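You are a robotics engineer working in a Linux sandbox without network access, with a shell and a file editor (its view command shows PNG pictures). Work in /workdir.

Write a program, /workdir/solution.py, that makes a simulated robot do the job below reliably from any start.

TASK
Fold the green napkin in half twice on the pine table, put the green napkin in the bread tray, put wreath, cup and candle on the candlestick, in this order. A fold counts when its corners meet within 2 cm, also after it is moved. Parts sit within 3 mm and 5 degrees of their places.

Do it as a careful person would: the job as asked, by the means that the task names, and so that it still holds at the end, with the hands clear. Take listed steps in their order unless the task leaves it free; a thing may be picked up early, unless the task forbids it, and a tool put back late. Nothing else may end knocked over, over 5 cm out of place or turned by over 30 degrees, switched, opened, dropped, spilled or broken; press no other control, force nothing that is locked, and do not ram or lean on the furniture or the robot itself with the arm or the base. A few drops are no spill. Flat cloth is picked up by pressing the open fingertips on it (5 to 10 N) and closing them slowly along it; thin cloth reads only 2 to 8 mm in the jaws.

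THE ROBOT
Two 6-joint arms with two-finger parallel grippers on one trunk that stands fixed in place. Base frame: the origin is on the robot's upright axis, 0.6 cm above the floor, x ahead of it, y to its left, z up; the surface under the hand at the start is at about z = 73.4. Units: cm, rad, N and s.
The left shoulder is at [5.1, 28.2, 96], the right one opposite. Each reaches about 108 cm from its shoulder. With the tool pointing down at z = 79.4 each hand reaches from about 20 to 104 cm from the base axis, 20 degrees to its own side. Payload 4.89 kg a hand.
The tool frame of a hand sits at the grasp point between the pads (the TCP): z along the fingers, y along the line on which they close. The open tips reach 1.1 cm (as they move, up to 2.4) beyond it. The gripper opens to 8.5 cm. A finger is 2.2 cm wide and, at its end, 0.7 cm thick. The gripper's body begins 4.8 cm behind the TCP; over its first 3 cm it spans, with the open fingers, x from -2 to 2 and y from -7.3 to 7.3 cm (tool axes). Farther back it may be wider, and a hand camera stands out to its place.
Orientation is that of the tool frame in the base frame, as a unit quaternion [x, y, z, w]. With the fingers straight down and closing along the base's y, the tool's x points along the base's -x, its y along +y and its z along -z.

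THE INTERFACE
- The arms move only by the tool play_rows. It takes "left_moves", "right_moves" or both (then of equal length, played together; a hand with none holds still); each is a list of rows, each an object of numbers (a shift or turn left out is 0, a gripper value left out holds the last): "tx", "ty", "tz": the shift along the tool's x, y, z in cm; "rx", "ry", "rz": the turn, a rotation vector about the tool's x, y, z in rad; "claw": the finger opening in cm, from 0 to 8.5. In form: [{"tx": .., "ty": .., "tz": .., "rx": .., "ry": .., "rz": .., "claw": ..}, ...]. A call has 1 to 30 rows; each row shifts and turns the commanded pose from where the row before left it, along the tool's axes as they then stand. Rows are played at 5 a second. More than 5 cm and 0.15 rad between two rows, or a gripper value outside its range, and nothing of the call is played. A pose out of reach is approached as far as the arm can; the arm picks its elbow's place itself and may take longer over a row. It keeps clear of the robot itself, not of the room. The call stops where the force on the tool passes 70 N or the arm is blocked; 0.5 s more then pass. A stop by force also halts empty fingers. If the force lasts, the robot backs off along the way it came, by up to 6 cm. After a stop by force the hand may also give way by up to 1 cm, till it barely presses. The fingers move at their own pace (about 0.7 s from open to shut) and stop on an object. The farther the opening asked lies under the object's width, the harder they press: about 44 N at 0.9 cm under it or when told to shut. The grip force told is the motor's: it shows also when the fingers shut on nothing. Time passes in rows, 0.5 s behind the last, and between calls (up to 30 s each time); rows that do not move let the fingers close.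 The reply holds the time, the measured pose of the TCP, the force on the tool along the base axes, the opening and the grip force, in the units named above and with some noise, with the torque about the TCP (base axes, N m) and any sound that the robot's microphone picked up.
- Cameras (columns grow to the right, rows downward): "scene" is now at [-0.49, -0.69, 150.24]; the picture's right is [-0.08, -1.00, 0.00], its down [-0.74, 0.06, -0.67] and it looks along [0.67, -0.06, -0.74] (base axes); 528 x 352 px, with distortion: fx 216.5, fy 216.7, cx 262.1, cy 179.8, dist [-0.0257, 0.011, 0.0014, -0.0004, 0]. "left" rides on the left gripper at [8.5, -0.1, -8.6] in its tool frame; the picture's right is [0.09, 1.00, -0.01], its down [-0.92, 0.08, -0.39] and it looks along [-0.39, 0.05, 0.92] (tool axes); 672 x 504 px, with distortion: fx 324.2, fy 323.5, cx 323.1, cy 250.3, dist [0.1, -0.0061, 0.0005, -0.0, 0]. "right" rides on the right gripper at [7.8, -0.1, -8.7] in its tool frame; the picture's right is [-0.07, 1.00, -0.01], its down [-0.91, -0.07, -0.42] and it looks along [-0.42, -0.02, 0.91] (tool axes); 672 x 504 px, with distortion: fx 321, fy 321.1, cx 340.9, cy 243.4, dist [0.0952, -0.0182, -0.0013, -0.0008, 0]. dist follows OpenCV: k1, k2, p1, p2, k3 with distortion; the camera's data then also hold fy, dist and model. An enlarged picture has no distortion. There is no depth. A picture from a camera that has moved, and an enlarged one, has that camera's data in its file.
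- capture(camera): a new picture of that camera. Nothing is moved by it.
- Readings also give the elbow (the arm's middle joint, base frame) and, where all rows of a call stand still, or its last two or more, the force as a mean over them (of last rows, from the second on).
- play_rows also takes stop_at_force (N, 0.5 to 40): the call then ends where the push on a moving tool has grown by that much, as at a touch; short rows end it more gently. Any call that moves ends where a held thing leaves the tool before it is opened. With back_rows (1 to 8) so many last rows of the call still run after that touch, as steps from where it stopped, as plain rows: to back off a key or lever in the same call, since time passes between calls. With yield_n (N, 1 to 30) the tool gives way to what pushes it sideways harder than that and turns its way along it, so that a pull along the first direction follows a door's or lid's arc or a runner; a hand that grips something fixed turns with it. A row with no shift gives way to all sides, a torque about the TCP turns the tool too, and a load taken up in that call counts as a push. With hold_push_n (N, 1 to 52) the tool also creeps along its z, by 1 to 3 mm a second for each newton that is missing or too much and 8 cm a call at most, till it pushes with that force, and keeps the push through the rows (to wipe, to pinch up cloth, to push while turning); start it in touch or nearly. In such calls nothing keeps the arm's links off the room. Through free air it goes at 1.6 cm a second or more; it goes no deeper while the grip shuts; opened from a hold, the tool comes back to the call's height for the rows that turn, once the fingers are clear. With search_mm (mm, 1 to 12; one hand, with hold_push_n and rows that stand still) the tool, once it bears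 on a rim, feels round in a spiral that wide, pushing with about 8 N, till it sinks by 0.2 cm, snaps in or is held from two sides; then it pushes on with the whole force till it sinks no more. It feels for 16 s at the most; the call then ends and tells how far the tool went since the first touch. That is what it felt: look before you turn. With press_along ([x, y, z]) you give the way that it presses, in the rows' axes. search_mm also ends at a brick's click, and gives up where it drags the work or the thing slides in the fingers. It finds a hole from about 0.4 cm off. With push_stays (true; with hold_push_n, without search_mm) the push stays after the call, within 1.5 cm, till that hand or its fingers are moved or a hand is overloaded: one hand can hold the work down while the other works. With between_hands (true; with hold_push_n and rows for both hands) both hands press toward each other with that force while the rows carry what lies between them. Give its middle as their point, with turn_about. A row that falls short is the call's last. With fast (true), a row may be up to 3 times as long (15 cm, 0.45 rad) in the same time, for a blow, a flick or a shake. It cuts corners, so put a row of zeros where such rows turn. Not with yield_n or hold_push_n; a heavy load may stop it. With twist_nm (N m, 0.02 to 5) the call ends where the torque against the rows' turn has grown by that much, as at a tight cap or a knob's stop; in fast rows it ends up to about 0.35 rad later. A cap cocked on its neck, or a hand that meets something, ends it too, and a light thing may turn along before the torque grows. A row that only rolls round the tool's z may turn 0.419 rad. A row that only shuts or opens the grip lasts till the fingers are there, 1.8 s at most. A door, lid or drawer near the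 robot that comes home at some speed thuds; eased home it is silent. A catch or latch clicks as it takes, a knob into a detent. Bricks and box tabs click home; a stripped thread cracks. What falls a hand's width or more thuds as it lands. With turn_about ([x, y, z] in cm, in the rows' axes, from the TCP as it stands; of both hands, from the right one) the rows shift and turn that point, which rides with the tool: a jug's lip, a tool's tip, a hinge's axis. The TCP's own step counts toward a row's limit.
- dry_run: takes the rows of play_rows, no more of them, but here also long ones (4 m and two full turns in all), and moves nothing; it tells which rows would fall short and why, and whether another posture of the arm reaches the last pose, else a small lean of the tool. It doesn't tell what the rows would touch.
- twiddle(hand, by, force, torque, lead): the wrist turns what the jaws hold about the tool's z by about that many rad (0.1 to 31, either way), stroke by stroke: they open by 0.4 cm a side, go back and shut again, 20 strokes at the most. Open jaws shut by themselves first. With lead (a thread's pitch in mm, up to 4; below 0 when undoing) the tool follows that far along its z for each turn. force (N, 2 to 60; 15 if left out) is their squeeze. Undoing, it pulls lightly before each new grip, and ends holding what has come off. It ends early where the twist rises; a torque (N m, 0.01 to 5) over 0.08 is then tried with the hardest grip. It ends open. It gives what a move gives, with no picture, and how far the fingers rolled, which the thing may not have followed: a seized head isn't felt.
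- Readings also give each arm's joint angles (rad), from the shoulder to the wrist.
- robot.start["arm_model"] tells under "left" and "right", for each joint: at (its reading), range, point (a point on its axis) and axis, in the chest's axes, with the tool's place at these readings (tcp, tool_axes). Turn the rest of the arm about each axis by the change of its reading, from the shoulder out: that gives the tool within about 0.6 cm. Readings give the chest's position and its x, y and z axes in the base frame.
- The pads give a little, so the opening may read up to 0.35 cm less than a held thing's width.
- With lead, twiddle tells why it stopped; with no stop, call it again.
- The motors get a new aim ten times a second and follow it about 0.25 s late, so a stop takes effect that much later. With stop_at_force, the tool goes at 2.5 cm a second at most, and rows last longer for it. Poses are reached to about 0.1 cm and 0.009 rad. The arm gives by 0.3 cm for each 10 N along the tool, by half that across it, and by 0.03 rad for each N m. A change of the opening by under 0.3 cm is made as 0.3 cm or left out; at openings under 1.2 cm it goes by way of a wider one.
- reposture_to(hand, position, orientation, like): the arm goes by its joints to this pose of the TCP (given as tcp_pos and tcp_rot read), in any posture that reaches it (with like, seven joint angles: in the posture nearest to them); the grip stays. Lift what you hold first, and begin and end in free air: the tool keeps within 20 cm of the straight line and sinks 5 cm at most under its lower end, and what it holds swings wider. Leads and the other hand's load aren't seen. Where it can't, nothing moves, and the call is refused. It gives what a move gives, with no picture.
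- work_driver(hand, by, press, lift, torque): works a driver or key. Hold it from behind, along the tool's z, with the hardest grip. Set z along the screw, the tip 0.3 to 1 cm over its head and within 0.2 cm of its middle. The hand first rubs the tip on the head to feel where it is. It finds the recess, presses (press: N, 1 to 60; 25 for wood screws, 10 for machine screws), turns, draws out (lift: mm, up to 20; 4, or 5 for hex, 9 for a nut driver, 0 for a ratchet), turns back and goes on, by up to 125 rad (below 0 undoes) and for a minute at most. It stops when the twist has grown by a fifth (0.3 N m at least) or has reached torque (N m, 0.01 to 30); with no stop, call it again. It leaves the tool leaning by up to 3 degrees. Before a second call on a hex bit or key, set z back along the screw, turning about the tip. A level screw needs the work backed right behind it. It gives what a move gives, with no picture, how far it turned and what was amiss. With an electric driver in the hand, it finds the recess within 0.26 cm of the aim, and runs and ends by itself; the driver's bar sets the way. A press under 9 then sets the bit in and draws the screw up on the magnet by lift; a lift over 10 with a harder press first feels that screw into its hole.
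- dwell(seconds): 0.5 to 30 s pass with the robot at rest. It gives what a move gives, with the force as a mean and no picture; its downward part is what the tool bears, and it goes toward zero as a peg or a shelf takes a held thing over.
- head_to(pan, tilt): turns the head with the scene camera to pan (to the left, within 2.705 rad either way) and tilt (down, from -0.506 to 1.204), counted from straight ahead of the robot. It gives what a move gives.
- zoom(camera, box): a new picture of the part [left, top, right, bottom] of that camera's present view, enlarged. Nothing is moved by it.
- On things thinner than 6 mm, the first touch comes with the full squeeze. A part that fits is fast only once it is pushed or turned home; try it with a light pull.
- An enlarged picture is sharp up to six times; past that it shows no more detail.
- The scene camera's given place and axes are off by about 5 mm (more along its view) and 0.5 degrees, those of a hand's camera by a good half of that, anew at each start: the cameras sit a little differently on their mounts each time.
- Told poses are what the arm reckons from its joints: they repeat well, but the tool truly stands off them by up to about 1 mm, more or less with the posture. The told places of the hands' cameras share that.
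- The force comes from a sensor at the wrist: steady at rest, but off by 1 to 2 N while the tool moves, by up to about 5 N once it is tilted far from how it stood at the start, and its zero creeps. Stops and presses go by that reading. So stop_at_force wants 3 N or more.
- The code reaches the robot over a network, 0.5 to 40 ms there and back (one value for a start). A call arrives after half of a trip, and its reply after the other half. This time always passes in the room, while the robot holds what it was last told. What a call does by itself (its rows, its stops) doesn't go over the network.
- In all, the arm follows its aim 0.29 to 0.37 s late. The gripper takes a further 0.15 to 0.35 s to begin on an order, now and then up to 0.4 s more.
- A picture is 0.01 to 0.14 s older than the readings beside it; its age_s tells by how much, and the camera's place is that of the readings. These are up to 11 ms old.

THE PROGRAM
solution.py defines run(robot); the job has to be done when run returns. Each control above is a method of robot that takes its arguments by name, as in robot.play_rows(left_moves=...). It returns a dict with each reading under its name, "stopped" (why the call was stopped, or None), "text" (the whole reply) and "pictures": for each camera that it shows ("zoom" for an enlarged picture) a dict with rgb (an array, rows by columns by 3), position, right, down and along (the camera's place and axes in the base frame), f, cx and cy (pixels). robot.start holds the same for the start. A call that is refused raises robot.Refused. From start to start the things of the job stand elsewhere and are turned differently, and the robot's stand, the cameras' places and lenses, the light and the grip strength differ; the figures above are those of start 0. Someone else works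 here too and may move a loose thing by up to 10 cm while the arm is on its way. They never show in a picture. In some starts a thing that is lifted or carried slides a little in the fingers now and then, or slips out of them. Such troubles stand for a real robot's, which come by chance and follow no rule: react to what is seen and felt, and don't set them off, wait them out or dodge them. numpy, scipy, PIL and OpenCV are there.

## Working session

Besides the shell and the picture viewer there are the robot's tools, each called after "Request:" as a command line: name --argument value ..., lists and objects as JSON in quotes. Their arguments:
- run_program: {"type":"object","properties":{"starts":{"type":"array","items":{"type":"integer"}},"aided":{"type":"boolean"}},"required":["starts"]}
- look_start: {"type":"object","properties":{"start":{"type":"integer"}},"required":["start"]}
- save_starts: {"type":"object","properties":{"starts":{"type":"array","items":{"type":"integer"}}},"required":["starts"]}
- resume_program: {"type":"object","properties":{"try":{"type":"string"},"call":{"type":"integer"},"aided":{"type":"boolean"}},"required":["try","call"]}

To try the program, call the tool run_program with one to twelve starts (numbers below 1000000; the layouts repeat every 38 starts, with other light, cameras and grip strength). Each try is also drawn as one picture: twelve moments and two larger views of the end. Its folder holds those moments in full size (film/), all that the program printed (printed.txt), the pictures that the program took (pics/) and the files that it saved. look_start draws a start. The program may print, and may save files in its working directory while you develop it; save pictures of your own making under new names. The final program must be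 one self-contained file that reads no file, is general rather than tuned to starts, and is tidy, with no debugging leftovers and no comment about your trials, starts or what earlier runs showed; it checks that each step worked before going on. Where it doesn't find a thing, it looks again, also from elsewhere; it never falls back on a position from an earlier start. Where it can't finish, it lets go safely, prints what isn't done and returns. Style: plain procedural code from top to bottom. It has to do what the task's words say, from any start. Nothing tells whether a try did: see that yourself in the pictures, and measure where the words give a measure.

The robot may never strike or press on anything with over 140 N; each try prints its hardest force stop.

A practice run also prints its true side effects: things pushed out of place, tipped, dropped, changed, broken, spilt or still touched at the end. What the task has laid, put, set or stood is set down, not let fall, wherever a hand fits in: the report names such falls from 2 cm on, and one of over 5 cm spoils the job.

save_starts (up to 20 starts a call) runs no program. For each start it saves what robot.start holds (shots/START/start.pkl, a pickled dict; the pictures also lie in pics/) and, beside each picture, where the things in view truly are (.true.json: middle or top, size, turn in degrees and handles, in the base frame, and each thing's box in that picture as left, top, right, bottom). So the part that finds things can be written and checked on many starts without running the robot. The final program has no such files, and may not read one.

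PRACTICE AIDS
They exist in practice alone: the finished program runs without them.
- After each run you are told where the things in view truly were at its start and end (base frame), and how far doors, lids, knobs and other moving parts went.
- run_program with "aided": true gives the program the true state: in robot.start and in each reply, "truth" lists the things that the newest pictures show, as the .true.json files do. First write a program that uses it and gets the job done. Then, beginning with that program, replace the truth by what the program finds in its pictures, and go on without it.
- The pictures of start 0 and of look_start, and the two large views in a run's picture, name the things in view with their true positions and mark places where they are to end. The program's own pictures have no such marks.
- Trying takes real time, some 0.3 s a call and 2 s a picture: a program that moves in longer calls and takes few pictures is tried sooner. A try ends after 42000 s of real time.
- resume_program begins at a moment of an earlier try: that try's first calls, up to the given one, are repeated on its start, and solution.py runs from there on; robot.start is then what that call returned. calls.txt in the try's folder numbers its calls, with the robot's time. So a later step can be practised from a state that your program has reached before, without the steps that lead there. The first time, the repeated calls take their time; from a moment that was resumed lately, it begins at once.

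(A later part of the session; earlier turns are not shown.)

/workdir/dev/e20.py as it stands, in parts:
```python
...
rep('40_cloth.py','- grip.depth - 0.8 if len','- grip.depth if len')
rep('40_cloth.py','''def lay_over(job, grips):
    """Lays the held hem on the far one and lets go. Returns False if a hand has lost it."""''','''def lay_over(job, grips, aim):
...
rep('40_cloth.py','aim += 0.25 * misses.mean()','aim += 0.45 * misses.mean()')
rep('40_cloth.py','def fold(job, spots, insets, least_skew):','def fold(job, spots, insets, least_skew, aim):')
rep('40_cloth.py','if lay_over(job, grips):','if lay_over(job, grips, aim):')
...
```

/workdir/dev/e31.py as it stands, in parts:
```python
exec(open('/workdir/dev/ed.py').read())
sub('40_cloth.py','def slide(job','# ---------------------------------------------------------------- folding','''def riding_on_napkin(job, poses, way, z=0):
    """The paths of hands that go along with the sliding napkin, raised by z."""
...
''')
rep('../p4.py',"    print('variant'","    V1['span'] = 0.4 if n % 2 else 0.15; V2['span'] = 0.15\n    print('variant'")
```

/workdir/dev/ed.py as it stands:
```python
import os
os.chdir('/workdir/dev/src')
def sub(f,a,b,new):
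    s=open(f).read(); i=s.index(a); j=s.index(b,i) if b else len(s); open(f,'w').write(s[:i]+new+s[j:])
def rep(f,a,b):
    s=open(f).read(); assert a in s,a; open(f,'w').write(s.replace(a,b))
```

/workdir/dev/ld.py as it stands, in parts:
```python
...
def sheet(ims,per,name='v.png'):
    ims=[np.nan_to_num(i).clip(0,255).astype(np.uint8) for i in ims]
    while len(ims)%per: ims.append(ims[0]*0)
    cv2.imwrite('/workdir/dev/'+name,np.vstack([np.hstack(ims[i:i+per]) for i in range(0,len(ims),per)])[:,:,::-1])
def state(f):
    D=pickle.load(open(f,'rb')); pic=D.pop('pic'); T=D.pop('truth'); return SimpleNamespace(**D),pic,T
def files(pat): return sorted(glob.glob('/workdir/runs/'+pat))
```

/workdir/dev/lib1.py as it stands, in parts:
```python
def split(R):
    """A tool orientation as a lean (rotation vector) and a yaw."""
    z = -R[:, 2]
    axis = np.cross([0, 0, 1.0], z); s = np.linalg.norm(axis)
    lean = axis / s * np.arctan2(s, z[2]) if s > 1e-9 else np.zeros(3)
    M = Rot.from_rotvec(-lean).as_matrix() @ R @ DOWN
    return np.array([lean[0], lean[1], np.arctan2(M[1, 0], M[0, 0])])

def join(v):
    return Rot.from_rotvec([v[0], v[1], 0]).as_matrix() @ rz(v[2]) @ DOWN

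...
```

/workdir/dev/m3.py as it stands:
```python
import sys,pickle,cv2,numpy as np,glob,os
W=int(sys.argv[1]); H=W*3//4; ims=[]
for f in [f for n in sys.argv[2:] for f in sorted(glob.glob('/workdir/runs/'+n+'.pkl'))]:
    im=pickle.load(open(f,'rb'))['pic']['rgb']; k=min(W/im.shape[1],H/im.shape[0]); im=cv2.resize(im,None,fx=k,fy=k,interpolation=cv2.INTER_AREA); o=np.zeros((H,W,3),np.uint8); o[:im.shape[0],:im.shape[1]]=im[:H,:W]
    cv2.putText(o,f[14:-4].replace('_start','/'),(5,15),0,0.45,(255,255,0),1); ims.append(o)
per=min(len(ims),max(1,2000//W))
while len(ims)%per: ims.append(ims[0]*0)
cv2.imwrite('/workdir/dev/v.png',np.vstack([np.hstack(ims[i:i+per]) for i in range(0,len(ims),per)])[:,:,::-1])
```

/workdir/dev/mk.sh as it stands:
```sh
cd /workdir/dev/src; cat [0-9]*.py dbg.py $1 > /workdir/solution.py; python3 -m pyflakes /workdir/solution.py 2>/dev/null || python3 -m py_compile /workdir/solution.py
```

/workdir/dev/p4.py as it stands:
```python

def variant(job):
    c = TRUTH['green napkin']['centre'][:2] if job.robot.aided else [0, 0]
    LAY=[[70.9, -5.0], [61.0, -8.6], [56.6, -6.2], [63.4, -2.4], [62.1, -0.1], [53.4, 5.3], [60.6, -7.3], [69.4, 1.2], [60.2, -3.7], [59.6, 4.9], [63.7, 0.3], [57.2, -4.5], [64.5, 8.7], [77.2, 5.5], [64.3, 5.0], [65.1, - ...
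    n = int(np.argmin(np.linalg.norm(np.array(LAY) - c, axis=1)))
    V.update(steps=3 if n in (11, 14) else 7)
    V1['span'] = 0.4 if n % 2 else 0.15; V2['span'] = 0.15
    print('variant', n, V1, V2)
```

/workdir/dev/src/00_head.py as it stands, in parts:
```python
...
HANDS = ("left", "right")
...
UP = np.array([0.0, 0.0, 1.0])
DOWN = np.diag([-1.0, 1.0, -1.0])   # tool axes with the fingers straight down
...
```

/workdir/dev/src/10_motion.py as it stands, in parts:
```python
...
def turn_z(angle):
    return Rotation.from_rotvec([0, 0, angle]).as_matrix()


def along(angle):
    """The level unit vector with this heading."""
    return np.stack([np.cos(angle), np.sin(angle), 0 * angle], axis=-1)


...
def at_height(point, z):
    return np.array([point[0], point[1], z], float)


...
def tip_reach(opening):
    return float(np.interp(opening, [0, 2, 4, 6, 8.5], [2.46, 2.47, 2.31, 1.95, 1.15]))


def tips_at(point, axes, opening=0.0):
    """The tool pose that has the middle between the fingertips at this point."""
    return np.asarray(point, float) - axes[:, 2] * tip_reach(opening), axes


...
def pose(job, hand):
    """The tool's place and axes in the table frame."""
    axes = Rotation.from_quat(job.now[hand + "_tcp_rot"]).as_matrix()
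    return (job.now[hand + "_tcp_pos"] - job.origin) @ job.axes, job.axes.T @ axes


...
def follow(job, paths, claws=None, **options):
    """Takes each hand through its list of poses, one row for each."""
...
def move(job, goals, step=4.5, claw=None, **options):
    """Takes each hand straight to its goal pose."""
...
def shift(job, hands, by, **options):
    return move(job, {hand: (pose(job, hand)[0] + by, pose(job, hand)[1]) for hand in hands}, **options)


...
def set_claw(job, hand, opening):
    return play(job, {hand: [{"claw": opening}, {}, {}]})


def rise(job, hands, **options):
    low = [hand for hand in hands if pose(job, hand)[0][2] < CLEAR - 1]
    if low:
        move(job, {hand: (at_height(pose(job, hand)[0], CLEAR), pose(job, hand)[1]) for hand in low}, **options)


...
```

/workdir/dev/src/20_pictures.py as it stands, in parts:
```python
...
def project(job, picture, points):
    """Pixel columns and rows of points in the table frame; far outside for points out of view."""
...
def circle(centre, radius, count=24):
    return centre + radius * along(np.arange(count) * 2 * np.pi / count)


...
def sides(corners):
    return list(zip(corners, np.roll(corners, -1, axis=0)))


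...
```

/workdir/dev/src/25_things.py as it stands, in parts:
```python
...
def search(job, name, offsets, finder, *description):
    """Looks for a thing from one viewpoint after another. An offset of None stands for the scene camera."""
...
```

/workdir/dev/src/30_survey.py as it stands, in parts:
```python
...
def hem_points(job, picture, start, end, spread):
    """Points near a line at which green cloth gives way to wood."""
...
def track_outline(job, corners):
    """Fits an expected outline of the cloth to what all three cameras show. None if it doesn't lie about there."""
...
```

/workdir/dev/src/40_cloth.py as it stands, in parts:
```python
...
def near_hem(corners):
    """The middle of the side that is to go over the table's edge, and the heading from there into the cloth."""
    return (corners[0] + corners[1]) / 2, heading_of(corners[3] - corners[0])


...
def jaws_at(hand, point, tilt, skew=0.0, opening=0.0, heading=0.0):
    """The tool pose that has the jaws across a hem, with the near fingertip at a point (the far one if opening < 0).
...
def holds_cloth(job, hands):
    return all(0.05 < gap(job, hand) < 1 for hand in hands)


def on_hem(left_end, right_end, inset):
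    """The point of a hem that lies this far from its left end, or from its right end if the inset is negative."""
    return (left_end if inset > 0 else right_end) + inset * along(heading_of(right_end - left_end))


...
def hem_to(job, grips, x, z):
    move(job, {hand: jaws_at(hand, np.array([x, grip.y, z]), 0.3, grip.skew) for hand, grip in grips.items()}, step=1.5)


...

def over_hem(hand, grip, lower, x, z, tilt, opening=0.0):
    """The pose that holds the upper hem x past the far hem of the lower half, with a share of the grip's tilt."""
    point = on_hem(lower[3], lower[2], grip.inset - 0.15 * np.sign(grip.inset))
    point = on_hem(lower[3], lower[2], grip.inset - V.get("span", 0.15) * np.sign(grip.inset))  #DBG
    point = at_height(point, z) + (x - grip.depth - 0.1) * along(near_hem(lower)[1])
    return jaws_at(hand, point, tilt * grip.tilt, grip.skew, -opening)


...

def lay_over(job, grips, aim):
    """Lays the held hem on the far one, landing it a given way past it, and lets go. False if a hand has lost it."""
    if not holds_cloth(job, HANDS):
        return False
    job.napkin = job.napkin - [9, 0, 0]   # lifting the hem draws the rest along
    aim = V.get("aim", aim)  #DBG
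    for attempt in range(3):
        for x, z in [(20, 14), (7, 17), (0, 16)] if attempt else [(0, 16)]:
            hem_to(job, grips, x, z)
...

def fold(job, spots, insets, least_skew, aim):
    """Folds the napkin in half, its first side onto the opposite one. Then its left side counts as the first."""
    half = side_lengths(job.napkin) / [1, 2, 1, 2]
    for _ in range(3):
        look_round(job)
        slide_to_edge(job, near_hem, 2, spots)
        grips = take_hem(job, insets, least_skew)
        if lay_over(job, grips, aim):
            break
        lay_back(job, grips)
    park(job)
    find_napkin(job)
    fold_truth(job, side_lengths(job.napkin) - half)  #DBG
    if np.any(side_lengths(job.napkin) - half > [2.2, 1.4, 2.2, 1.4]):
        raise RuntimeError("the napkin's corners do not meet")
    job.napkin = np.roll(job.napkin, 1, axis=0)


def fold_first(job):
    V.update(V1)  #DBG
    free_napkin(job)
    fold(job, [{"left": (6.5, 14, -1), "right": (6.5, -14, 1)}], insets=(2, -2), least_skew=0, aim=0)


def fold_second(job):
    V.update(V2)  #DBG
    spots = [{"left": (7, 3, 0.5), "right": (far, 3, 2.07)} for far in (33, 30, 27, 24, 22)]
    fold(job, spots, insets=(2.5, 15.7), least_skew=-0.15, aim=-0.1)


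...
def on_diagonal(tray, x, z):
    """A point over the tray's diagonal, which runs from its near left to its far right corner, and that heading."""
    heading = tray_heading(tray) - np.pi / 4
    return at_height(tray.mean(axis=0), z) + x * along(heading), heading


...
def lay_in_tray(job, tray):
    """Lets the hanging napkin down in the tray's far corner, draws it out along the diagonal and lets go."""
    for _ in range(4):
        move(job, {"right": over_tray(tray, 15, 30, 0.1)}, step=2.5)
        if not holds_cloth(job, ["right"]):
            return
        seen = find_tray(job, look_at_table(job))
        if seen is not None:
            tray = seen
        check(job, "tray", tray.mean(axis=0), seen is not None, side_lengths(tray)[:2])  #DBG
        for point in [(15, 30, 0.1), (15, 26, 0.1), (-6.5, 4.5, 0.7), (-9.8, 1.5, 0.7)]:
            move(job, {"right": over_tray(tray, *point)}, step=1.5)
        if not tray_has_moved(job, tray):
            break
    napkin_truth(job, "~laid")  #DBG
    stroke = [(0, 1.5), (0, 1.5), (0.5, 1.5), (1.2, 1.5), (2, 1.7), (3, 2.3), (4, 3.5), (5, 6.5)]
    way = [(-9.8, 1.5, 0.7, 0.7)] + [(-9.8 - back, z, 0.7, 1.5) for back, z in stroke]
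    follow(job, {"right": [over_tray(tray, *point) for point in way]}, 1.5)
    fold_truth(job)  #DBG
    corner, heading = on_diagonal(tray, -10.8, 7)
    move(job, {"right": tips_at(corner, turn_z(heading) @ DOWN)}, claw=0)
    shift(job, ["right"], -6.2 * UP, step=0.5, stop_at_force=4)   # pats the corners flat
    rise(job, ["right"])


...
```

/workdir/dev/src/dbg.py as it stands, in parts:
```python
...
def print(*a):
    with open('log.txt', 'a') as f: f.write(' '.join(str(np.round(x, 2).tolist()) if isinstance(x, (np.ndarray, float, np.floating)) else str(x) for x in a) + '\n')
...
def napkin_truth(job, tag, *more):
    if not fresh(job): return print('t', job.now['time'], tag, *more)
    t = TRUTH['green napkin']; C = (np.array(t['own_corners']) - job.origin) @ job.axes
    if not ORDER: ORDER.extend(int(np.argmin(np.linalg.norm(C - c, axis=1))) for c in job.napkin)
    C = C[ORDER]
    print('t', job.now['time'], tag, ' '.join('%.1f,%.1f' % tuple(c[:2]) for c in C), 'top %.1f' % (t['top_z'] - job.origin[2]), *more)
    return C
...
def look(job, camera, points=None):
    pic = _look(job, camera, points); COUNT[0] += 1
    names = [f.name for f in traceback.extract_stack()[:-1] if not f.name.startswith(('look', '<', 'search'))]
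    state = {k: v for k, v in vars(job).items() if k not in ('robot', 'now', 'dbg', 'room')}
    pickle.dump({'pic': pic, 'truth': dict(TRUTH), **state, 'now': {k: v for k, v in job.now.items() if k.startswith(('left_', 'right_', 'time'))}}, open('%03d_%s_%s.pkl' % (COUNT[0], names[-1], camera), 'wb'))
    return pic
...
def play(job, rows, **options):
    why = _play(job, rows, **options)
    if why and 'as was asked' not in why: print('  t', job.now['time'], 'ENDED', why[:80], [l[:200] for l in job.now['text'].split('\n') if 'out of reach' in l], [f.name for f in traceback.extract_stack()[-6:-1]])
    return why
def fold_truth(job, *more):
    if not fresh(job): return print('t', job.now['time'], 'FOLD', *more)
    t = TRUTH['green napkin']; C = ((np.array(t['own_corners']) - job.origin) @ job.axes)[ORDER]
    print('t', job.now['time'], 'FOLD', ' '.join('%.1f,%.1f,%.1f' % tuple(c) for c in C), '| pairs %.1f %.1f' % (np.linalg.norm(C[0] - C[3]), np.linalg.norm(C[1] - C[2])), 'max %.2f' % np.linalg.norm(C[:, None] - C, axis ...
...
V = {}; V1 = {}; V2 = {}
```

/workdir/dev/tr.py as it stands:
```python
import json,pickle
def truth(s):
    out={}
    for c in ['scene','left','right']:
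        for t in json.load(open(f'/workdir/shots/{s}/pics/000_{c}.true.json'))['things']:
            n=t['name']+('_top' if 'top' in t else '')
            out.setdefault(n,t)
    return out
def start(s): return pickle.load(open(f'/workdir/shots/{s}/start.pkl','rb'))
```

```bash
cd /workdir/dev; grep -E "FOLD|laid|lifted|closed|edge" ../runs/042_start66/log.txt | tail -5| cut -c1-150; for s in 66 43 69; do ls ../runs/042_start$s | grep put_in_tray; done; python3 m3.py 600 '042_start66/*put_in_tray*' '042_start43/*put_in_tray*' '042_start69/*put_in_tray*'
```

```text
t 149.7 at edge -2.3,6.0 -2.5,6.1 -3.2,6.0 -2.7,6.1 top 2.9 1
t 159.0 closed -1.6,6.0 -1.6,6.2 -1.9,6.3 -1.8,6.0 top 3.6 0.2
t 177.3 ~laid 21.7,-20.2 21.8,-19.9 21.7,-19.6 21.5,-19.9 top 5.5
t 180.0 FOLD 21.1,-19.6,2.4 21.0,-19.0,1.3 20.4,-18.5,0.9 20.9,-19.2,2.7 | pairs 0.5 0.8 max 1.97 top 5.3
t 189.8 FOLD 20.6,-18.8,2.2 20.9,-18.2,0.7 20.4,-17.7,0.7 19.7,-18.9,2.5 | pairs 1.0 0.7 max 2.27 top 5.2
057_put_in_tray_scene.pkl
059_put_in_tray_scene.pkl
060_put_in_tray_scene.pkl
072_put_in_tray_scene.pkl
074_put_in_tray_scene.pkl
057_put_in_tray_scene.pkl
059_put_in_tray_scene.pkl
060_put_in_tray_scene.pkl
072_put_in_tray_scene.pkl
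074_put_in_tray_scene.pkl
057_put_in_tray_scene.pkl
059_put_in_tray_scene.pkl
060_put_in_tray_scene.pkl
072_put_in_tray_scene.pkl
074_put_in_tray_scene.pkl
```

View /workdir/dev/v.png

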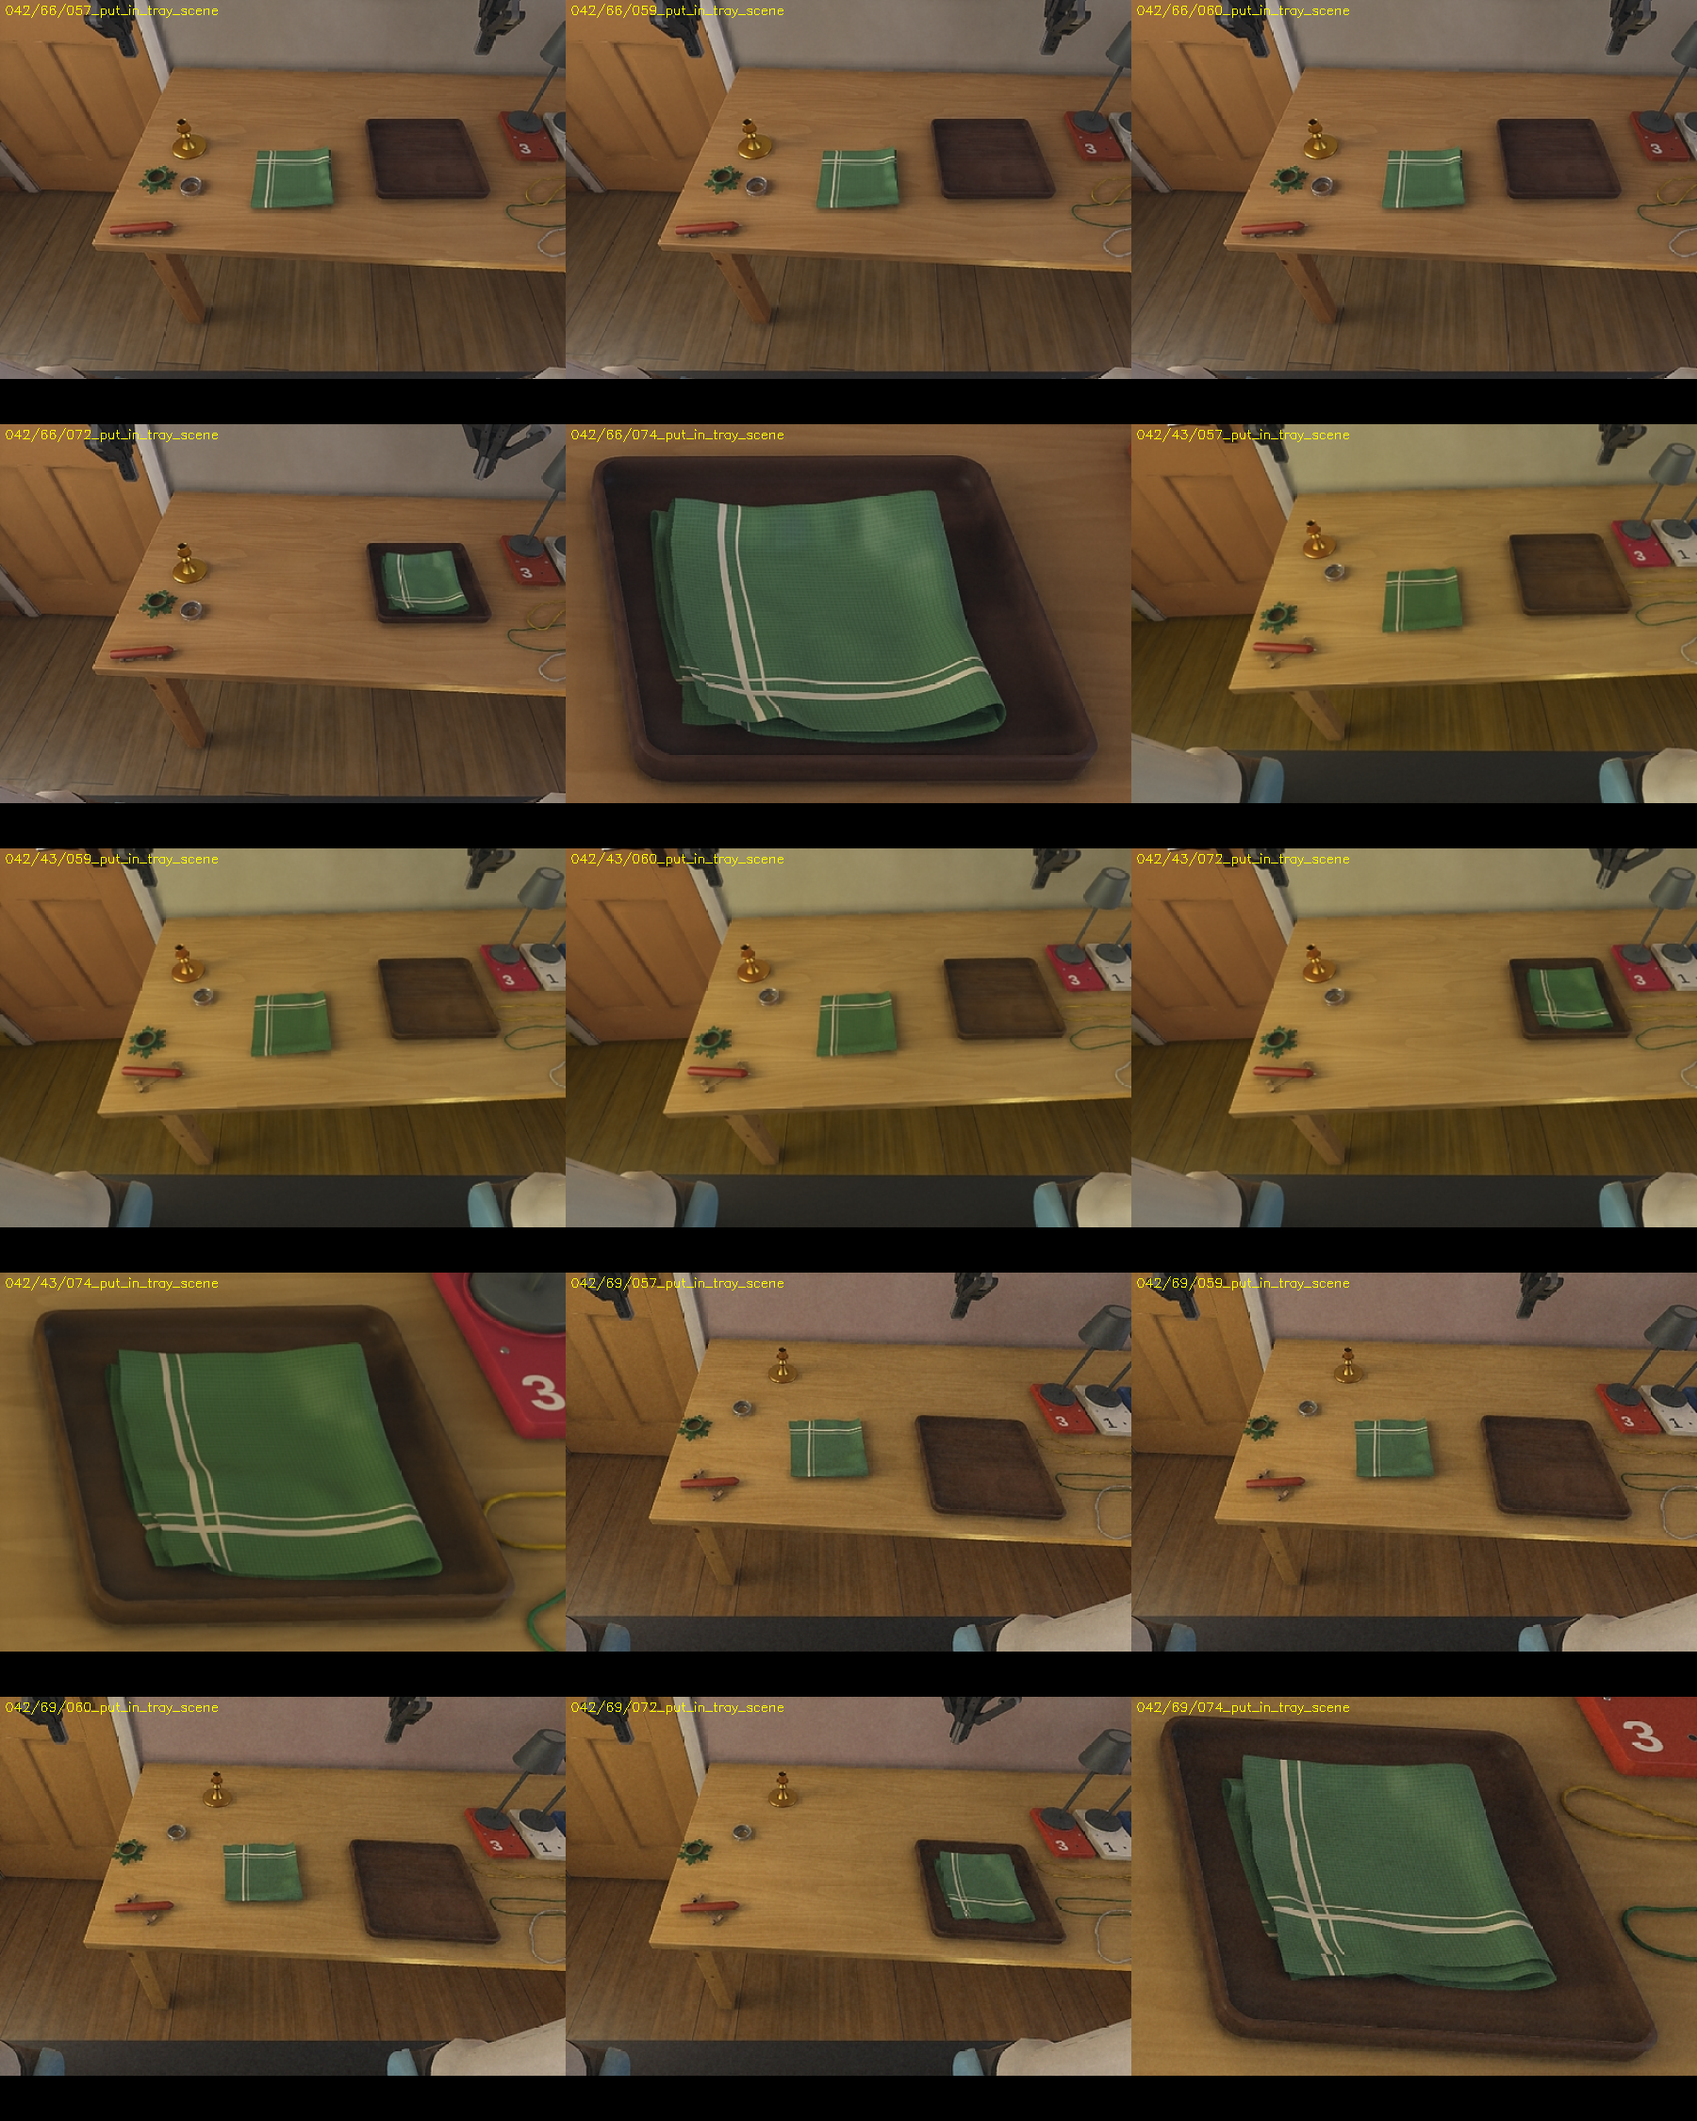

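```bash
cd /workdir/dev; cat > e32.py <<'EOF'
exec(open('/workdir/dev/ed.py').read())
sub('40_cloth.py','def over_hem(','def fold(job','''def over_hem(hand, grip, lower, x, z, tilt=1.0, opening=0.0):
    """The pose that holds the upper hem x past the far hem of the lower half, with a share of the grip's tilt."""
    point = at_height(on_hem(lower[3], lower[2], grip.inset), z) + (x - grip.depth - 0.1) * along(near_hem(lower)[1])
    return jaws_at(hand, point, tilt * grip.tilt, grip.skew, -opening)


def carry_hem(job, grips, lower, way, claw=None):
    follow(job, {hand: [over_hem(hand, grip, lower, *point) for point in way] for hand, grip in grips.items()}, claw)


def hem_miss(job, grips, far_hem):
    """By how much the hands' cameras see the lower hem ahead of the upper one, which reaches up into the fingers."""
    misses = []
    for hand, grip in grips.items():
        place, axes = pose(job, hand)
        ahead = hem_points(job, look(job, hand), *far_hem, 3.5) - place - tip_reach(0) * axes[:, 2]
        ahead = ahead[np.abs(ahead[:, 1]) < 8, 0]
        if len(ahead):
            misses.append(np.median(ahead) - grip.depth - 0.45)
        print("  hem ahead", hand, len(ahead), misses[-1] if len(ahead) else None)  #DBG
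    return np.mean(misses) if misses else 0.0


def meet_hems(job, grips, lower, aim):
    """Carries the hem over in an arc, then draws it on as long as it falls short. Returns its last place and miss."""
    arc = [(aim + 8.75 * (share + np.sin(share * np.pi / 2) - 2), 1.1 + 7.95 * (1 - share + np.cos(share * np.pi / 2)),
            min(1.5 * share, 1)) for share in np.arange(21) / 20]
    move(job, {hand: over_hem(hand, grip, lower, *arc[0]) for hand, grip in grips.items()}, step=1.5)
    carry_hem(job, grips, lower, arc[1:])
    for draws_left in (3, 2, 1, 0):
        upper = lower + aim * along(near_hem(lower)[1])
        miss = hem_miss(job, grips, upper[2:])
        napkin_truth(job, "~laid", aim)  #DBG
        if miss < 0.3 or not draws_left or aim > 4:
            return upper, miss
        way = np.linspace(aim, aim + min(miss, 1.5), 4)
        carry_hem(job, grips, lower, [(x, 1.1) for x in way[1:]])
        aim = way[-1]


def let_go_of_hem(job, grips, upper):
    """Draws the fingers out from between the layers and pats the corners flat."""
    stroke = [(0, 1.1), (0, 1.1), (0, 1.1), (0.5, 1.1), (1.2, 1.1), (2, 1.1), (3, 1.3), (4, 2.1), (4.5, 4)]
    carry_hem(job, grips, upper, [(0, 1.1, 1, 0.75)] + [(x, z, 1, 1.5) for x, z in stroke], 1.5)
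    fold_truth(job)  #DBG
    for grip in grips.values():
        grip.inset -= np.sign(grip.inset)
    carry_hem(job, grips, upper, [(x, 4.5) for x in (3.5, 2, 1, 0.5)], 0)
    move(job, {hand: over_hem(hand, grip, upper, 1.2, 0) for hand, grip in grips.items()}, step=0.4, stop_at_force=4)
    move(job, {hand: over_hem(hand, grip, upper, 1.2, 8, 0.5) for hand, grip in grips.items()}, step=2)


def lay_over(job, grips):
    """Lays the held hem on the far one and lets go. False if a hand has lost it."""
    if not holds_cloth(job, HANDS):
        return False
    job.napkin = job.napkin - [9, 0, 0]   # lifting the hem draws the rest along
    aim = 0.0
    aim = V.get("aim", aim)  #DBG
    for attempt in range(3):
        for x, z in [(20, 14), (7, 17), (0, 16)] if attempt else [(0, 16)]:
            hem_to(job, grips, x, z)
        lower = track_outline(job, (job.napkin + job.napkin[[3, 2, 2, 3]]) / 2)
        napkin_truth(job, "~lifted", lower is not None and lower[2:, :2].round(1), job.dbg)  #DBG
        if V.pop("drop", 0): set_claw(job, "right", 3); play(job, {"right": [{"tz": -2}] * 2}); set_claw(job, "right", 0)  #DBG
        if lower is None or not holds_cloth(job, HANDS):
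            return False
        upper, miss = meet_hems(job, grips, lower, aim)
        if abs(miss) < 1.35 and holds_cloth(job, HANDS):
            break
        aim += 0.6 * miss
    let_go_of_hem(job, grips, upper)
    job.napkin = upper
    return True


''')
rep('40_cloth.py','def fold(job, spots, insets, least_skew, aim):','def fold(job, spots, insets, least_skew):')
rep('40_cloth.py','lay_over(job, grips, aim):','lay_over(job, grips):')
rep('40_cloth.py',', aim=0)',')')
rep('40_cloth.py',', aim=-0.1)',')')
sub('40_cloth.py','    corner, heading = on_diagonal(tray, -10.8, 7)','    rise(job, ["right"])','''    corner, heading = on_diagonal(tray, -10, 7)
    move(job, {"right": tips_at(corner, turn_z(heading) @ DOWN)}, claw=0)
    for depth, outward in ((6.2, 1.3), (1.2, 1.3), (1.2, 0)):   # pats the corners flat, working towards their tips
        shift(job, ["right"], -depth * UP, step=depth / 12, stop_at_force=4)
        shift(job, ["right"], 0.7 * UP)
        shift(job, ["right"], -outward * along(heading), step=0.5)
        print("  tray pat", pose(job, "right")[0][2] - 2.46); fold_truth(job)  #DBG
''')
sub('../p4.py',"    V.update(steps=3 if","    print('variant'","    V.update(steps=4); V1['aim'] = 0; V2['aim'] = 0\n")
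EOF
python3 e32.py; sh mk.sh ../p4.py
cat > fs.py <<'EOF'
import sys,glob,re,numpy as np
for d in sorted(glob.glob('/workdir/runs/'+sys.argv[1]+'*')):
    L=open(d+'/log.txt').read().split('\n'); o=[d.split('start')[-1]]; f=lambda v:','.join('%.1f'%x for x in v); x0=0
    for l in L:
        if l.startswith('  grip left'): o.append('\n  t'+l.split()[5])
        if 'hem ahead' in l: o.append(('m%.1f' if 'left' in l else '%.1f')%float(l.split()[-1].replace('None','nan')))
        if '~lifted' in l and 'top' in l: x0=float(l.split()[5].split(',')[0])
        if '~laid' in l and 'top' in l and l.split()[-2]!='top': o.append('(%.1f)'%(float(l.split()[5].split(',')[0])-x0))
        if 'FOLD' in l and '|' in l:
            C=np.array([list(map(float,c.split(','))) for c in l.split()[3:7]]); mx=float(re.search(r'max (\S+)',l)[1])
            if l.strip().endswith(']'): o.append('[%s %s]'%(f(C[0]-C[3]),f(C[1]-C[2])) if mx>20 else '[%s max %.1f]'%(f((C[0]+C[3]-C[1]-C[2])/2),mx))
            elif C[0,1]<-12 and mx<20: o.append('>%.1f'%mx); last=f((C[0]+C[3]-C[1]-C[2])/2)+' '+l[l.index('top'):]
        if 'napkin seen' in l: o.append(last)
        if 'Stopped' in l: o.append(l[:70])
    print(*o)
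EOF
```

```text
(no output)
```

Request:
run_program --starts '[43,59,66,67,68,69,71,73]' --aided true

```text
start 43: the program ran to its end; ended at 212 s after 219 calls; force stops 0; side effects: none; picture: runs/043_start43/film.png
truly, at the start (base frame, cm): green napkin middle [53.4, 5.3, 74.1], its own corners [[33.2, 25.1, 74.1], [33.5, -14.9, 74.1], [73.5, -14.6, 74.1], [73.2, 25.4, 74.1]], 100% lying open; pine table top [69.6, -44.9, 74.0], turned -177.0 degrees; bread tray top [63.2, -34.2, 74.7], turned -88.0 degrees; brass candlestick middle [73.4, 36.5, 78.9], turned 168.0 degrees; leaf wreath middle [48.5, 41.3, 74.8], turned 44.0 degrees; drip cup middle [62.8, 29.7, 74.8], turned -91.0 degrees; red candle middle [39.3, 36.7, 75.3], turned -172.0 degrees; candle rest middle [38.7, 35.7, 74.6], turned -53.0 degrees
truly, at the end (base frame, cm): green napkin middle [62.4, -33.9, 75.4], its own corners [[53.6, -25.9, 75.0], [53.5, -25.7, 75.0], [53.1, -25.6, 75.0], [53.4, -26.0, 75.1]], 24% lying open; pine table top [69.6, -44.9, 74.0], turned -177.0 degrees; bread tray top [63.2, -34.2, 74.7], turned -88.0 degrees; brass candlestick middle [73.4, 36.5, 78.9], turned 168.0 degrees; leaf wreath middle [48.5, 41.3, 74.8], turned 44.0 degrees; drip cup middle [62.8, 29.7, 74.8], turned -91.0 degrees; red candle middle [39.3, 36.7, 75.3], turned -172.0 degrees

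start 59: the program ran to its end; ended at 221 s after 235 calls; force stops 1, the hardest at 364 N; side effects: none; picture: runs/043_start59/film.png
truly, at the start (base frame, cm): green napkin middle [53.4, 6.7, 74.6], its own corners [[32.7, 26.0, 74.6], [34.0, -14.0, 74.6], [74.0, -12.6, 74.6], [72.7, 27.3, 74.6]], 100% lying open; pine table top [67.5, -43.1, 74.6], turned -179.0 degrees; bread tray top [49.7, -29.4, 75.2], turned -86.0 degrees; brass candlestick middle [72.6, 35.0, 79.5], turned -108.0 degrees; leaf wreath middle [52.4, 44.0, 75.4], turned 26.0 degrees; drip cup middle [51.2, 34.6, 75.4], turned -62.0 degrees; red candle middle [37.4, 35.0, 76.0], turned 164.0 degrees; candle rest middle [37.2, 35.8, 75.2], turned -63.0 degrees
truly, at the end (base frame, cm): green napkin middle [49.4, -28.7, 75.8], its own corners [[40.3, -20.6, 76.2], [40.0, -20.4, 75.5], [40.0, -20.7, 75.3], [39.8, -21.7, 76.7]], 25% lying open; pine table top [67.5, -43.1, 74.6], turned -179.0 degrees; bread tray top [49.7, -29.4, 75.2], turned -86.0 degrees; brass candlestick middle [72.6, 35.0, 79.5], turned -108.0 degrees; leaf wreath middle [52.4, 44.0, 75.4], turned 26.0 degrees; drip cup middle [51.2, 34.6, 75.4], turned -62.0 degrees; red candle middle [37.4, 35.0, 76.0], turned 164.0 degrees; bread tray middle [49.7, -29.4, 75.8], turned -86.0 degrees

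start 66: the program ran to its end; ended at 216 s after 223 calls; force stops 1, the hardest at 139 N; side effects: none; picture: runs/043_start66/film.png
truly, at the start (base frame, cm): green napkin middle [66.6, 4.6, 74.9], its own corners [[47.7, 25.6, 74.9], [45.6, -14.4, 74.9], [85.6, -16.4, 74.9], [87.6, 23.5, 74.9]], 100% lying open; pine table top [74.0, -46.9, 74.9], turned 177.0 degrees; bread tray top [69.9, -31.3, 75.5], turned -90.0 degrees; brass candlestick middle [74.5, 31.8, 79.6], turned 102.0 degrees; leaf wreath middle [62.9, 37.7, 75.7], turned -98.0 degrees; drip cup middle [59.9, 28.5, 75.7], turned 90.0 degrees; red candle middle [47.2, 37.1, 76.3], turned 96.0 degrees; candle rest middle [47.2, 37.5, 75.4], turned -84.0 degrees
truly, at the end (base frame, cm): green napkin middle [55.8, -22.8, 77.7], its own corners [[49.7, -19.4, 74.9], [52.4, -28.3, 74.9], [50.1, -24.9, 75.1], [50.1, -8.0, 75.0]], 27% lying open; pine table top [74.0, -46.9, 74.9], turned 177.0 degrees; bread tray top [69.9, -31.3, 75.5], turned -90.0 degrees; brass candlestick middle [74.5, 31.8, 79.6], turned 102.0 degrees; leaf wreath middle [62.9, 37.7, 75.7], turned -98.0 degrees; drip cup middle [59.9, 28.5, 75.7], turned 90.0 degrees; red candle middle [47.2, 37.1, 76.3], turned 96.0 degrees

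start 67: the program ran to its end; ended at 208 s after 225 calls; force stops 0; side effects: none; picture: runs/043_start67/film.png
truly, at the start (base frame, cm): green napkin middle [73.0, -4.9, 74.5], its own corners [[51.7, 13.7, 74.5], [54.4, -26.2, 74.5], [94.3, -23.6, 74.5], [91.7, 16.3, 74.5]], 100% lying open; pine table top [80.3, -55.5, 74.4], turned -179.0 degrees; bread tray top [73.9, -42.5, 75.0], turned -86.0 degrees; brass candlestick middle [82.1, 22.3, 79.4], turned -75.0 degrees; leaf wreath middle [60.6, 30.2, 75.2], turned -84.0 degrees; drip cup middle [68.4, 19.1, 75.2], turned -93.0 degrees; red candle middle [50.8, 26.9, 75.8], turned -98.0 degrees; candle rest middle [50.7, 26.8, 75.0], turned -54.0 degrees; bread tray middle [73.9, -42.5, 75.6], turned -86.0 degrees
truly, at the end (base frame, cm): green napkin middle [73.3, -42.1, 75.6], its own corners [[64.3, -34.1, 76.5], [64.1, -34.3, 76.0], [63.3, -34.4, 75.8], [63.9, -34.4, 76.5]], 25% lying open; pine table top [80.3, -55.5, 74.4], turned -179.0 degrees; bread tray top [73.9, -42.5, 75.0], turned -86.0 degrees; brass candlestick middle [82.1, 22.3, 79.4], turned -75.0 degrees; leaf wreath middle [60.6, 30.2, 75.2], turned -84.0 degrees; drip cup middle [68.4, 19.1, 75.2], turned -93.0 degrees; red candle middle [50.8, 26.9, 75.8], turned -98.0 degrees; candle rest middle [50.7, 26.8, 75.0], turned -54.0 degrees

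start 68: the program ran to its end; ended at 82 s after 100 calls; force stops 0; side effects: none; picture: runs/043_start68/film.png
truly, at the start (base frame, cm): green napkin middle [50.6, 8.1, 73.9], its own corners [[29.1, 26.5, 73.9], [32.3, -13.4, 73.9], [72.1, -10.2, 73.9], [69.0, 29.6, 73.9]], 100% lying open; pine table top [68.4, -43.0, 73.9], turned -176.0 degrees; bread tray top [58.3, -30.7, 74.5], turned -87.0 degrees; brass candlestick middle [77.5, 34.4, 78.7], turned 13.0 degrees; leaf wreath middle [45.8, 35.9, 74.7], turned 101.0 degrees; drip cup middle [60.9, 37.2, 74.7], turned -60.0 degrees; red candle middle [32.0, 34.7, 75.3], turned 91.0 degrees; candle rest middle [32.0, 35.1, 74.4], turned -89.0 degrees; bread tray middle [58.3, -30.7, 75.2], turned -87.0 degrees
truly, at the end (base frame, cm): green napkin middle [49.2, 7.3, 74.0], its own corners [[57.0, 27.7, 74.0], [60.2, -11.3, 74.0], [60.6, -11.8, 73.9], [57.2, 28.0, 73.9]], 53% lying open; pine table top [68.4, -43.0, 73.9], turned -176.0 degrees; bread tray top [58.3, -30.7, 74.5], turned -87.0 degrees; brass candlestick middle [77.5, 34.4, 78.7], turned 13.0 degrees; leaf wreath middle [45.8, 35.9, 74.7], turned 101.0 degrees; drip cup middle [60.9, 37.2, 74.7], turned -60.0 degrees; red candle middle [32.0, 34.7, 75.3], turned 91.0 degrees; bread tray middle [58.3, -30.7, 75.2], turned -87.0 degrees

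start 69: the program ran to its end; ended at 212 s after 221 calls; force stops 0; side effects: none; picture: runs/043_start69/film.png
truly, at the start (base frame, cm): green napkin middle [62.3, -12.4, 74.9], its own corners [[43.2, 8.4, 74.9], [41.6, -31.6, 74.9], [81.5, -33.2, 74.9], [83.1, 6.8, 74.9]], 100% lying open; pine table top [68.2, -62.2, 74.9], turned 177.0 degrees; bread tray top [52.6, -47.8, 75.5], turned -94.0 degrees; brass candlestick middle [88.2, 3.2, 79.6], turned 4.0 degrees; leaf wreath middle [65.2, 27.2, 75.7], turned 22.0 degrees; drip cup middle [71.9, 14.6, 75.7], turned -99.0 degrees; red candle middle [46.5, 19.8, 76.2], turned -176.0 degrees; candle rest middle [46.5, 20.7, 75.4], turned -138.0 degrees; bread tray middle [52.6, -47.8, 76.1], turned -94.0 degrees
truly, at the end (base frame, cm): green napkin middle [49.0, -44.1, 75.9], its own corners [[42.0, -33.9, 75.6], [42.7, -34.7, 75.5], [42.6, -34.5, 75.5], [42.0, -36.7, 76.6]], 25% lying open; pine table top [68.2, -62.2, 74.9], turned 177.0 degrees; bread tray top [52.6, -47.8, 75.5], turned -94.0 degrees; brass candlestick middle [88.2, 3.2, 79.6], turned 4.0 degrees; leaf wreath middle [65.2, 27.2, 75.7], turned 22.0 degrees; drip cup middle [71.9, 14.6, 75.7], turned -99.0 degrees; red candle middle [46.5, 19.8, 76.2], turned -176.0 degrees

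start 71: the program ran to its end; ended at 217 s after 228 calls; force stops 0; side effects: none; picture: runs/043_start71/film.png
truly, at the start (base frame, cm): green napkin middle [58.6, -10.3, 74.9], its own corners [[39.1, 10.2, 74.9], [38.2, -29.8, 74.9], [78.2, -30.8, 74.9], [79.1, 9.2, 74.9]], 100% lying open; pine table top [68.4, -59.4, 74.9], turned 178.0 degrees; bread tray top [59.3, -46.4, 75.5], turned -90.0 degrees; brass candlestick middle [80.4, 21.2, 79.7], turned -67.0 degrees; leaf wreath middle [54.3, 26.5, 75.6], turned -95.0 degrees; drip cup middle [54.9, 16.4, 75.6], turned -69.0 degrees; red candle middle [40.1, 22.8, 76.3], turned 86.0 degrees; candle rest middle [40.1, 23.2, 75.4], turned -94.0 degrees
truly, at the end (base frame, cm): green napkin middle [58.0, -45.8, 76.0], its own corners [[50.7, -37.2, 76.4], [50.5, -37.3, 76.6], [49.8, -36.8, 76.0], [49.9, -37.1, 76.6]], 24% lying open; pine table top [68.4, -59.4, 74.9], turned 178.0 degrees; bread tray top [59.3, -46.4, 75.5], turned -90.0 degrees; brass candlestick middle [80.4, 21.2, 79.7], turned -67.0 degrees; leaf wreath middle [54.3, 26.5, 75.6], turned -95.0 degrees; drip cup middle [54.9, 16.4, 75.6], turned -69.0 degrees; red candle middle [40.1, 22.8, 76.3], turned 86.0 degrees

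start 73: the program ran to its end; ended at 292 s after 251 calls; force stops 0; side effects: none; picture: runs/043_start73/film.png
truly, at the start (base frame, cm): green napkin middle [68.0, -6.0, 75.0], its own corners [[49.8, 15.7, 75.0], [46.4, -24.2, 75.0], [86.2, -27.6, 75.0], [89.7, 12.2, 75.0]], 100% lying open; pine table top [72.2, -56.2, 75.0], turned 174.0 degrees; bread tray top [65.0, -42.2, 75.6], turned -101.0 degrees; brass candlestick middle [92.9, 25.0, 79.6], turned 5.0 degrees; leaf wreath middle [67.2, 29.7, 75.7], turned -84.0 degrees; drip cup middle [77.2, 20.7, 75.7], turned -85.0 degrees; red candle middle [55.8, 28.0, 76.3], turned 77.0 degrees; candle rest middle [55.9, 28.3, 75.5], turned -103.0 degrees; bread tray middle [65.0, -42.2, 76.3], turned -101.0 degrees
truly, at the end (base frame, cm): green napkin middle [64.0, -43.5, 76.0], its own corners [[57.5, -33.1, 76.4], [57.9, -33.7, 76.1], [57.5, -33.1, 75.6], [57.2, -33.4, 76.4]], 25% lying open; pine table top [72.2, -56.2, 75.0], turned 174.0 degrees; bread tray top [64.9, -44.0, 75.6], turned -101.0 degrees; brass candlestick middle [92.9, 25.0, 79.6], turned 5.0 degrees; leaf wreath middle [67.2, 29.7, 75.7], turned -84.0 degrees; drip cup middle [77.2, 20.7, 75.7], turned -85.0 degrees; red candle middle [55.8, 28.0, 76.3], turned 77.0 degrees; candle rest middle [55.9, 28.3, 75.5], turned -103.0 degrees
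```

```bash
cd /workdir/dev; python3 fs.py 043
```

```text
43 
  t-0.7 m0.2 -0.2 (0.0) [-0.2,-0.3,0.0 -0.3,0.4,0.0] 
  t-0.7 m-0.4 0.2 (-0.2) [-0.1,-0.3,0.0 max 0.6] >1.1 >0.6 >0.6 >0.6 >0.6 0.2,-0.3,0.1 top 5.2
59 
  t-0.7 m-0.5 0.5 (0.8) [0.0,-0.4,0.1 -0.3,0.3,0.3] 
  t-0.7 m-0.2 0.3 (-0.1) [-0.3,-0.2,0.1 max 0.7] >1.1 >1.1 >1.8 >1.8 >1.8 0.0,-0.6,1.1 top 4.6
66 
  t-0.6 m-0.3 -0.0 (0.2) [-0.2,-0.4,0.1 -0.5,0.6,0.1] 
  t-0.6 m-0.4 0.0 (0.0) [0.3,-0.4,0.1 max 0.7] >0.6 >0.5 >0.6 >1.3 Stopped because the napkin was not found. Not done: napkin in the tray
67 
  t-0.4 m-0.2 -0.2 (0.0) [-0.1,-0.5,0.0 -0.5,0.7,0.0] 
  t-0.5 m0.3 0.6 (0.4) m0.2 0.6 (0.8) m0.2 0.6 (1.1) m0.2 0.5 (1.6) [0.2,-0.4,0.1 max 0.8] >1.4 >1.0 >0.9 >0.9 >1.3 0.4,0.1,0.6 top 5.5
68 
  t-0.7 m-0.4 -0.1 (0.3) [-0.3,-0.3,0.1 -0.3,0.5,0.1] Stopped because the napkin's corners do not meet. Not done: the first 
69 
  t-0.7 m-0.0 -0.3 (0.2) [-0.3,-0.3,0.2 -0.3,0.8,0.2] 
  t-0.6 m-0.3 -0.3 (-0.1) [0.7,-0.2,0.1 max 1.0] >0.8 >0.6 >1.9 >2.4 >3.0 -0.6,-0.7,0.6 top 3.7
71 
  t-0.6 m0.3 -0.4 (0.0) [-0.5,-0.6,0.0 -0.4,0.7,0.0] 
  t-0.7 m-0.3 -0.2 (0.1) [0.1,-0.3,0.1 max 0.8] >1.0 >0.7 >1.2 >1.0 >1.1 0.2,-0.1,0.2 top 4.4
73 
  t-0.4 m0.5 -0.1 (0.3) [0.0,-0.4,0.0 -0.5,0.8,0.0] 
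  t-0.4 m0.4 -0.1 (0.8) [0.0,-0.1,0.8 max 1.2] >1.3 >1.0 >0.8 >0.8 >0.9 -0.4,0.1,0.6 top 3.3
```

```bash
cd /workdir/runs; grep FOLD 043_start68/log.txt | tail -1 | cut -c70-; for s in 59 66 69; do grep -E "tray pat|ENDED" 043_start$s/log.txt | cut -c1-200 | tail -5; done; grep -h "FOLD.*\]$" 043_*/log.txt | sed 's/.*max//' ; tail -22 043_start59/calls.txt | cut -c1-200 | head -14
```

```text
.0 | pairs 0.4 0.6 max 39.94 top 1.1 [0.2, 3.21, -0.02, 2.71]
  tray pat 1.47
  t 209.5 ENDED stopped in row 12 (right hand): the force on the tool passed its limit at 364 N  [] ['put_in_tray', 'lay_in_tray', 'shift', 'move', 'follow']
  tray pat 3.97
  tray pat 3.46
  tray pat 1.51
  tray pat 1.44
  t 199.2 ENDED stopped in row 12 (right hand): the force on the tool passed its limit at 139 N  [] ['put_in_tray', 'lay_in_tray', 'shift', 'move', 'follow']
  tray pat 1.23
  tray pat 1.43
  tray pat 1.52
  tray pat 1.61
 40.04 top 0.6 [0.09, -0.01, -0.08, -0.01]
 0.63 top 3.5 [0.03, -0.13, -0.02, -0.1]
 40.00 top 0.8 [0.22, -0.04, -0.36, -0.01]
 0.65 top 1.4 [0.13, -0.05, -0.06, -0.13]
 39.95 top 0.7 [0.13, -0.03, -0.12, -0.1]
 0.73 top 2.7 [-0.03, -0.7, -0.33, -0.62]
 40.01 top 0.9 [0.05, -0.1, -0.08, -0.05]
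 0.78 top 3.1 [0.04, -0.35, -0.05, -0.29]
 39.94 top 1.1 [0.2, 3.21, -0.02, 2.71]
 40.06 top 1.3 [0.12, 0.01, -0.05, -0.05]
 1.02 top 2.6 [0.27, -0.49, -0.28, -0.26]
 39.93 top 0.8 [0.13, -0.03, -0.07, -0.04]
 0.81 top 3.0 [0.23, -0.74, -0.02, -0.24]
 39.99 top 1.4 [0.11, 0.02, -0.06, -0.09]
 1.20 top 1.8 [0.2, -0.79, 0.16, -0.81]
214 198.1 s capture
215 201.4 s play_rows
216 204.6 s play_rows
217 205.4 s play_rows
218 206.7 s play_rows
219 206.7 s capture
220 209.5 s play_rows
221 210.4 s play_rows
222 211.6 s play_rows
223 211.7 s capture
224 214.9 s play_rows
225 215.8 s play_rows
226 216.7 s play_rows
227 216.7 s capture
```

```bash
cd /workdir/dev; grep -E "FOLD|laid|lifted|lost" ../runs/043_start68/log.txt | cut -c1-170; cat > t26.py <<'EOF'
import ld
from ld import *
fs=files('043_start68/*track_outline*')[-3:]
S=[state(f) for f in fs]; job=S[0][0]; pics={s[1]['camera']:s[1] for s in S}
ld.look=lambda j,c,p=None:pics[c]
print(job.napkin); r=track_outline(job,job.napkin); print(r,job.dbg)
ims=[]
for c,p in pics.items():
    im=p['rgb'].copy()
    for side in sides(job.napkin):
        for u,v in zip(*project(job,p,hem_points(job,p,*side,3))): cv2.circle(im,(int(u),int(v)),2,(255,0,255),-1)
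    ims.append(cv2.resize(im,(500,375)))
sheet(ims,3)
EOF
python3 t26.py
```

```text
t 62.3 ~lifted -0.6,23.1 -0.6,-16.0 29.3,-16.6 29.2,23.5 top 17.8 [[29.6, -16.5], [29.2, 23.5]] [38, 55, 71, 37]
t 69.4 ~laid 28.2,23.2 28.7,-15.8 29.6,-16.5 29.4,23.5 top 2.5 0
t 72.1 FOLD 29.1,23.2,0.1 29.3,-16.0,0.1 29.5,-16.5,-0.0 29.3,23.5,-0.0 | pairs 0.3 0.6 max 39.94 top 1.1
t 82.2 FOLD 29.1,23.2,0.1 29.3,-16.0,0.1 29.6,-16.5,-0.0 29.4,23.5,-0.0 | pairs 0.4 0.6 max 39.94 top 1.1 [0.2, 3.21, -0.02, 2.71]
[[  6.55  23.27   0.1 ]
 [  6.27 -16.54   0.1 ]
 [ 29.55 -16.55   0.1 ]
 [ 29.22  23.47   0.1 ]]
[[  6.7   23.31   0.1 ]
 [  6.55 -16.85   0.1 ]
 [ 29.8  -16.54   0.1 ]
 [ 29.4   23.43   0.1 ]] [ 0 67 85 66]
```

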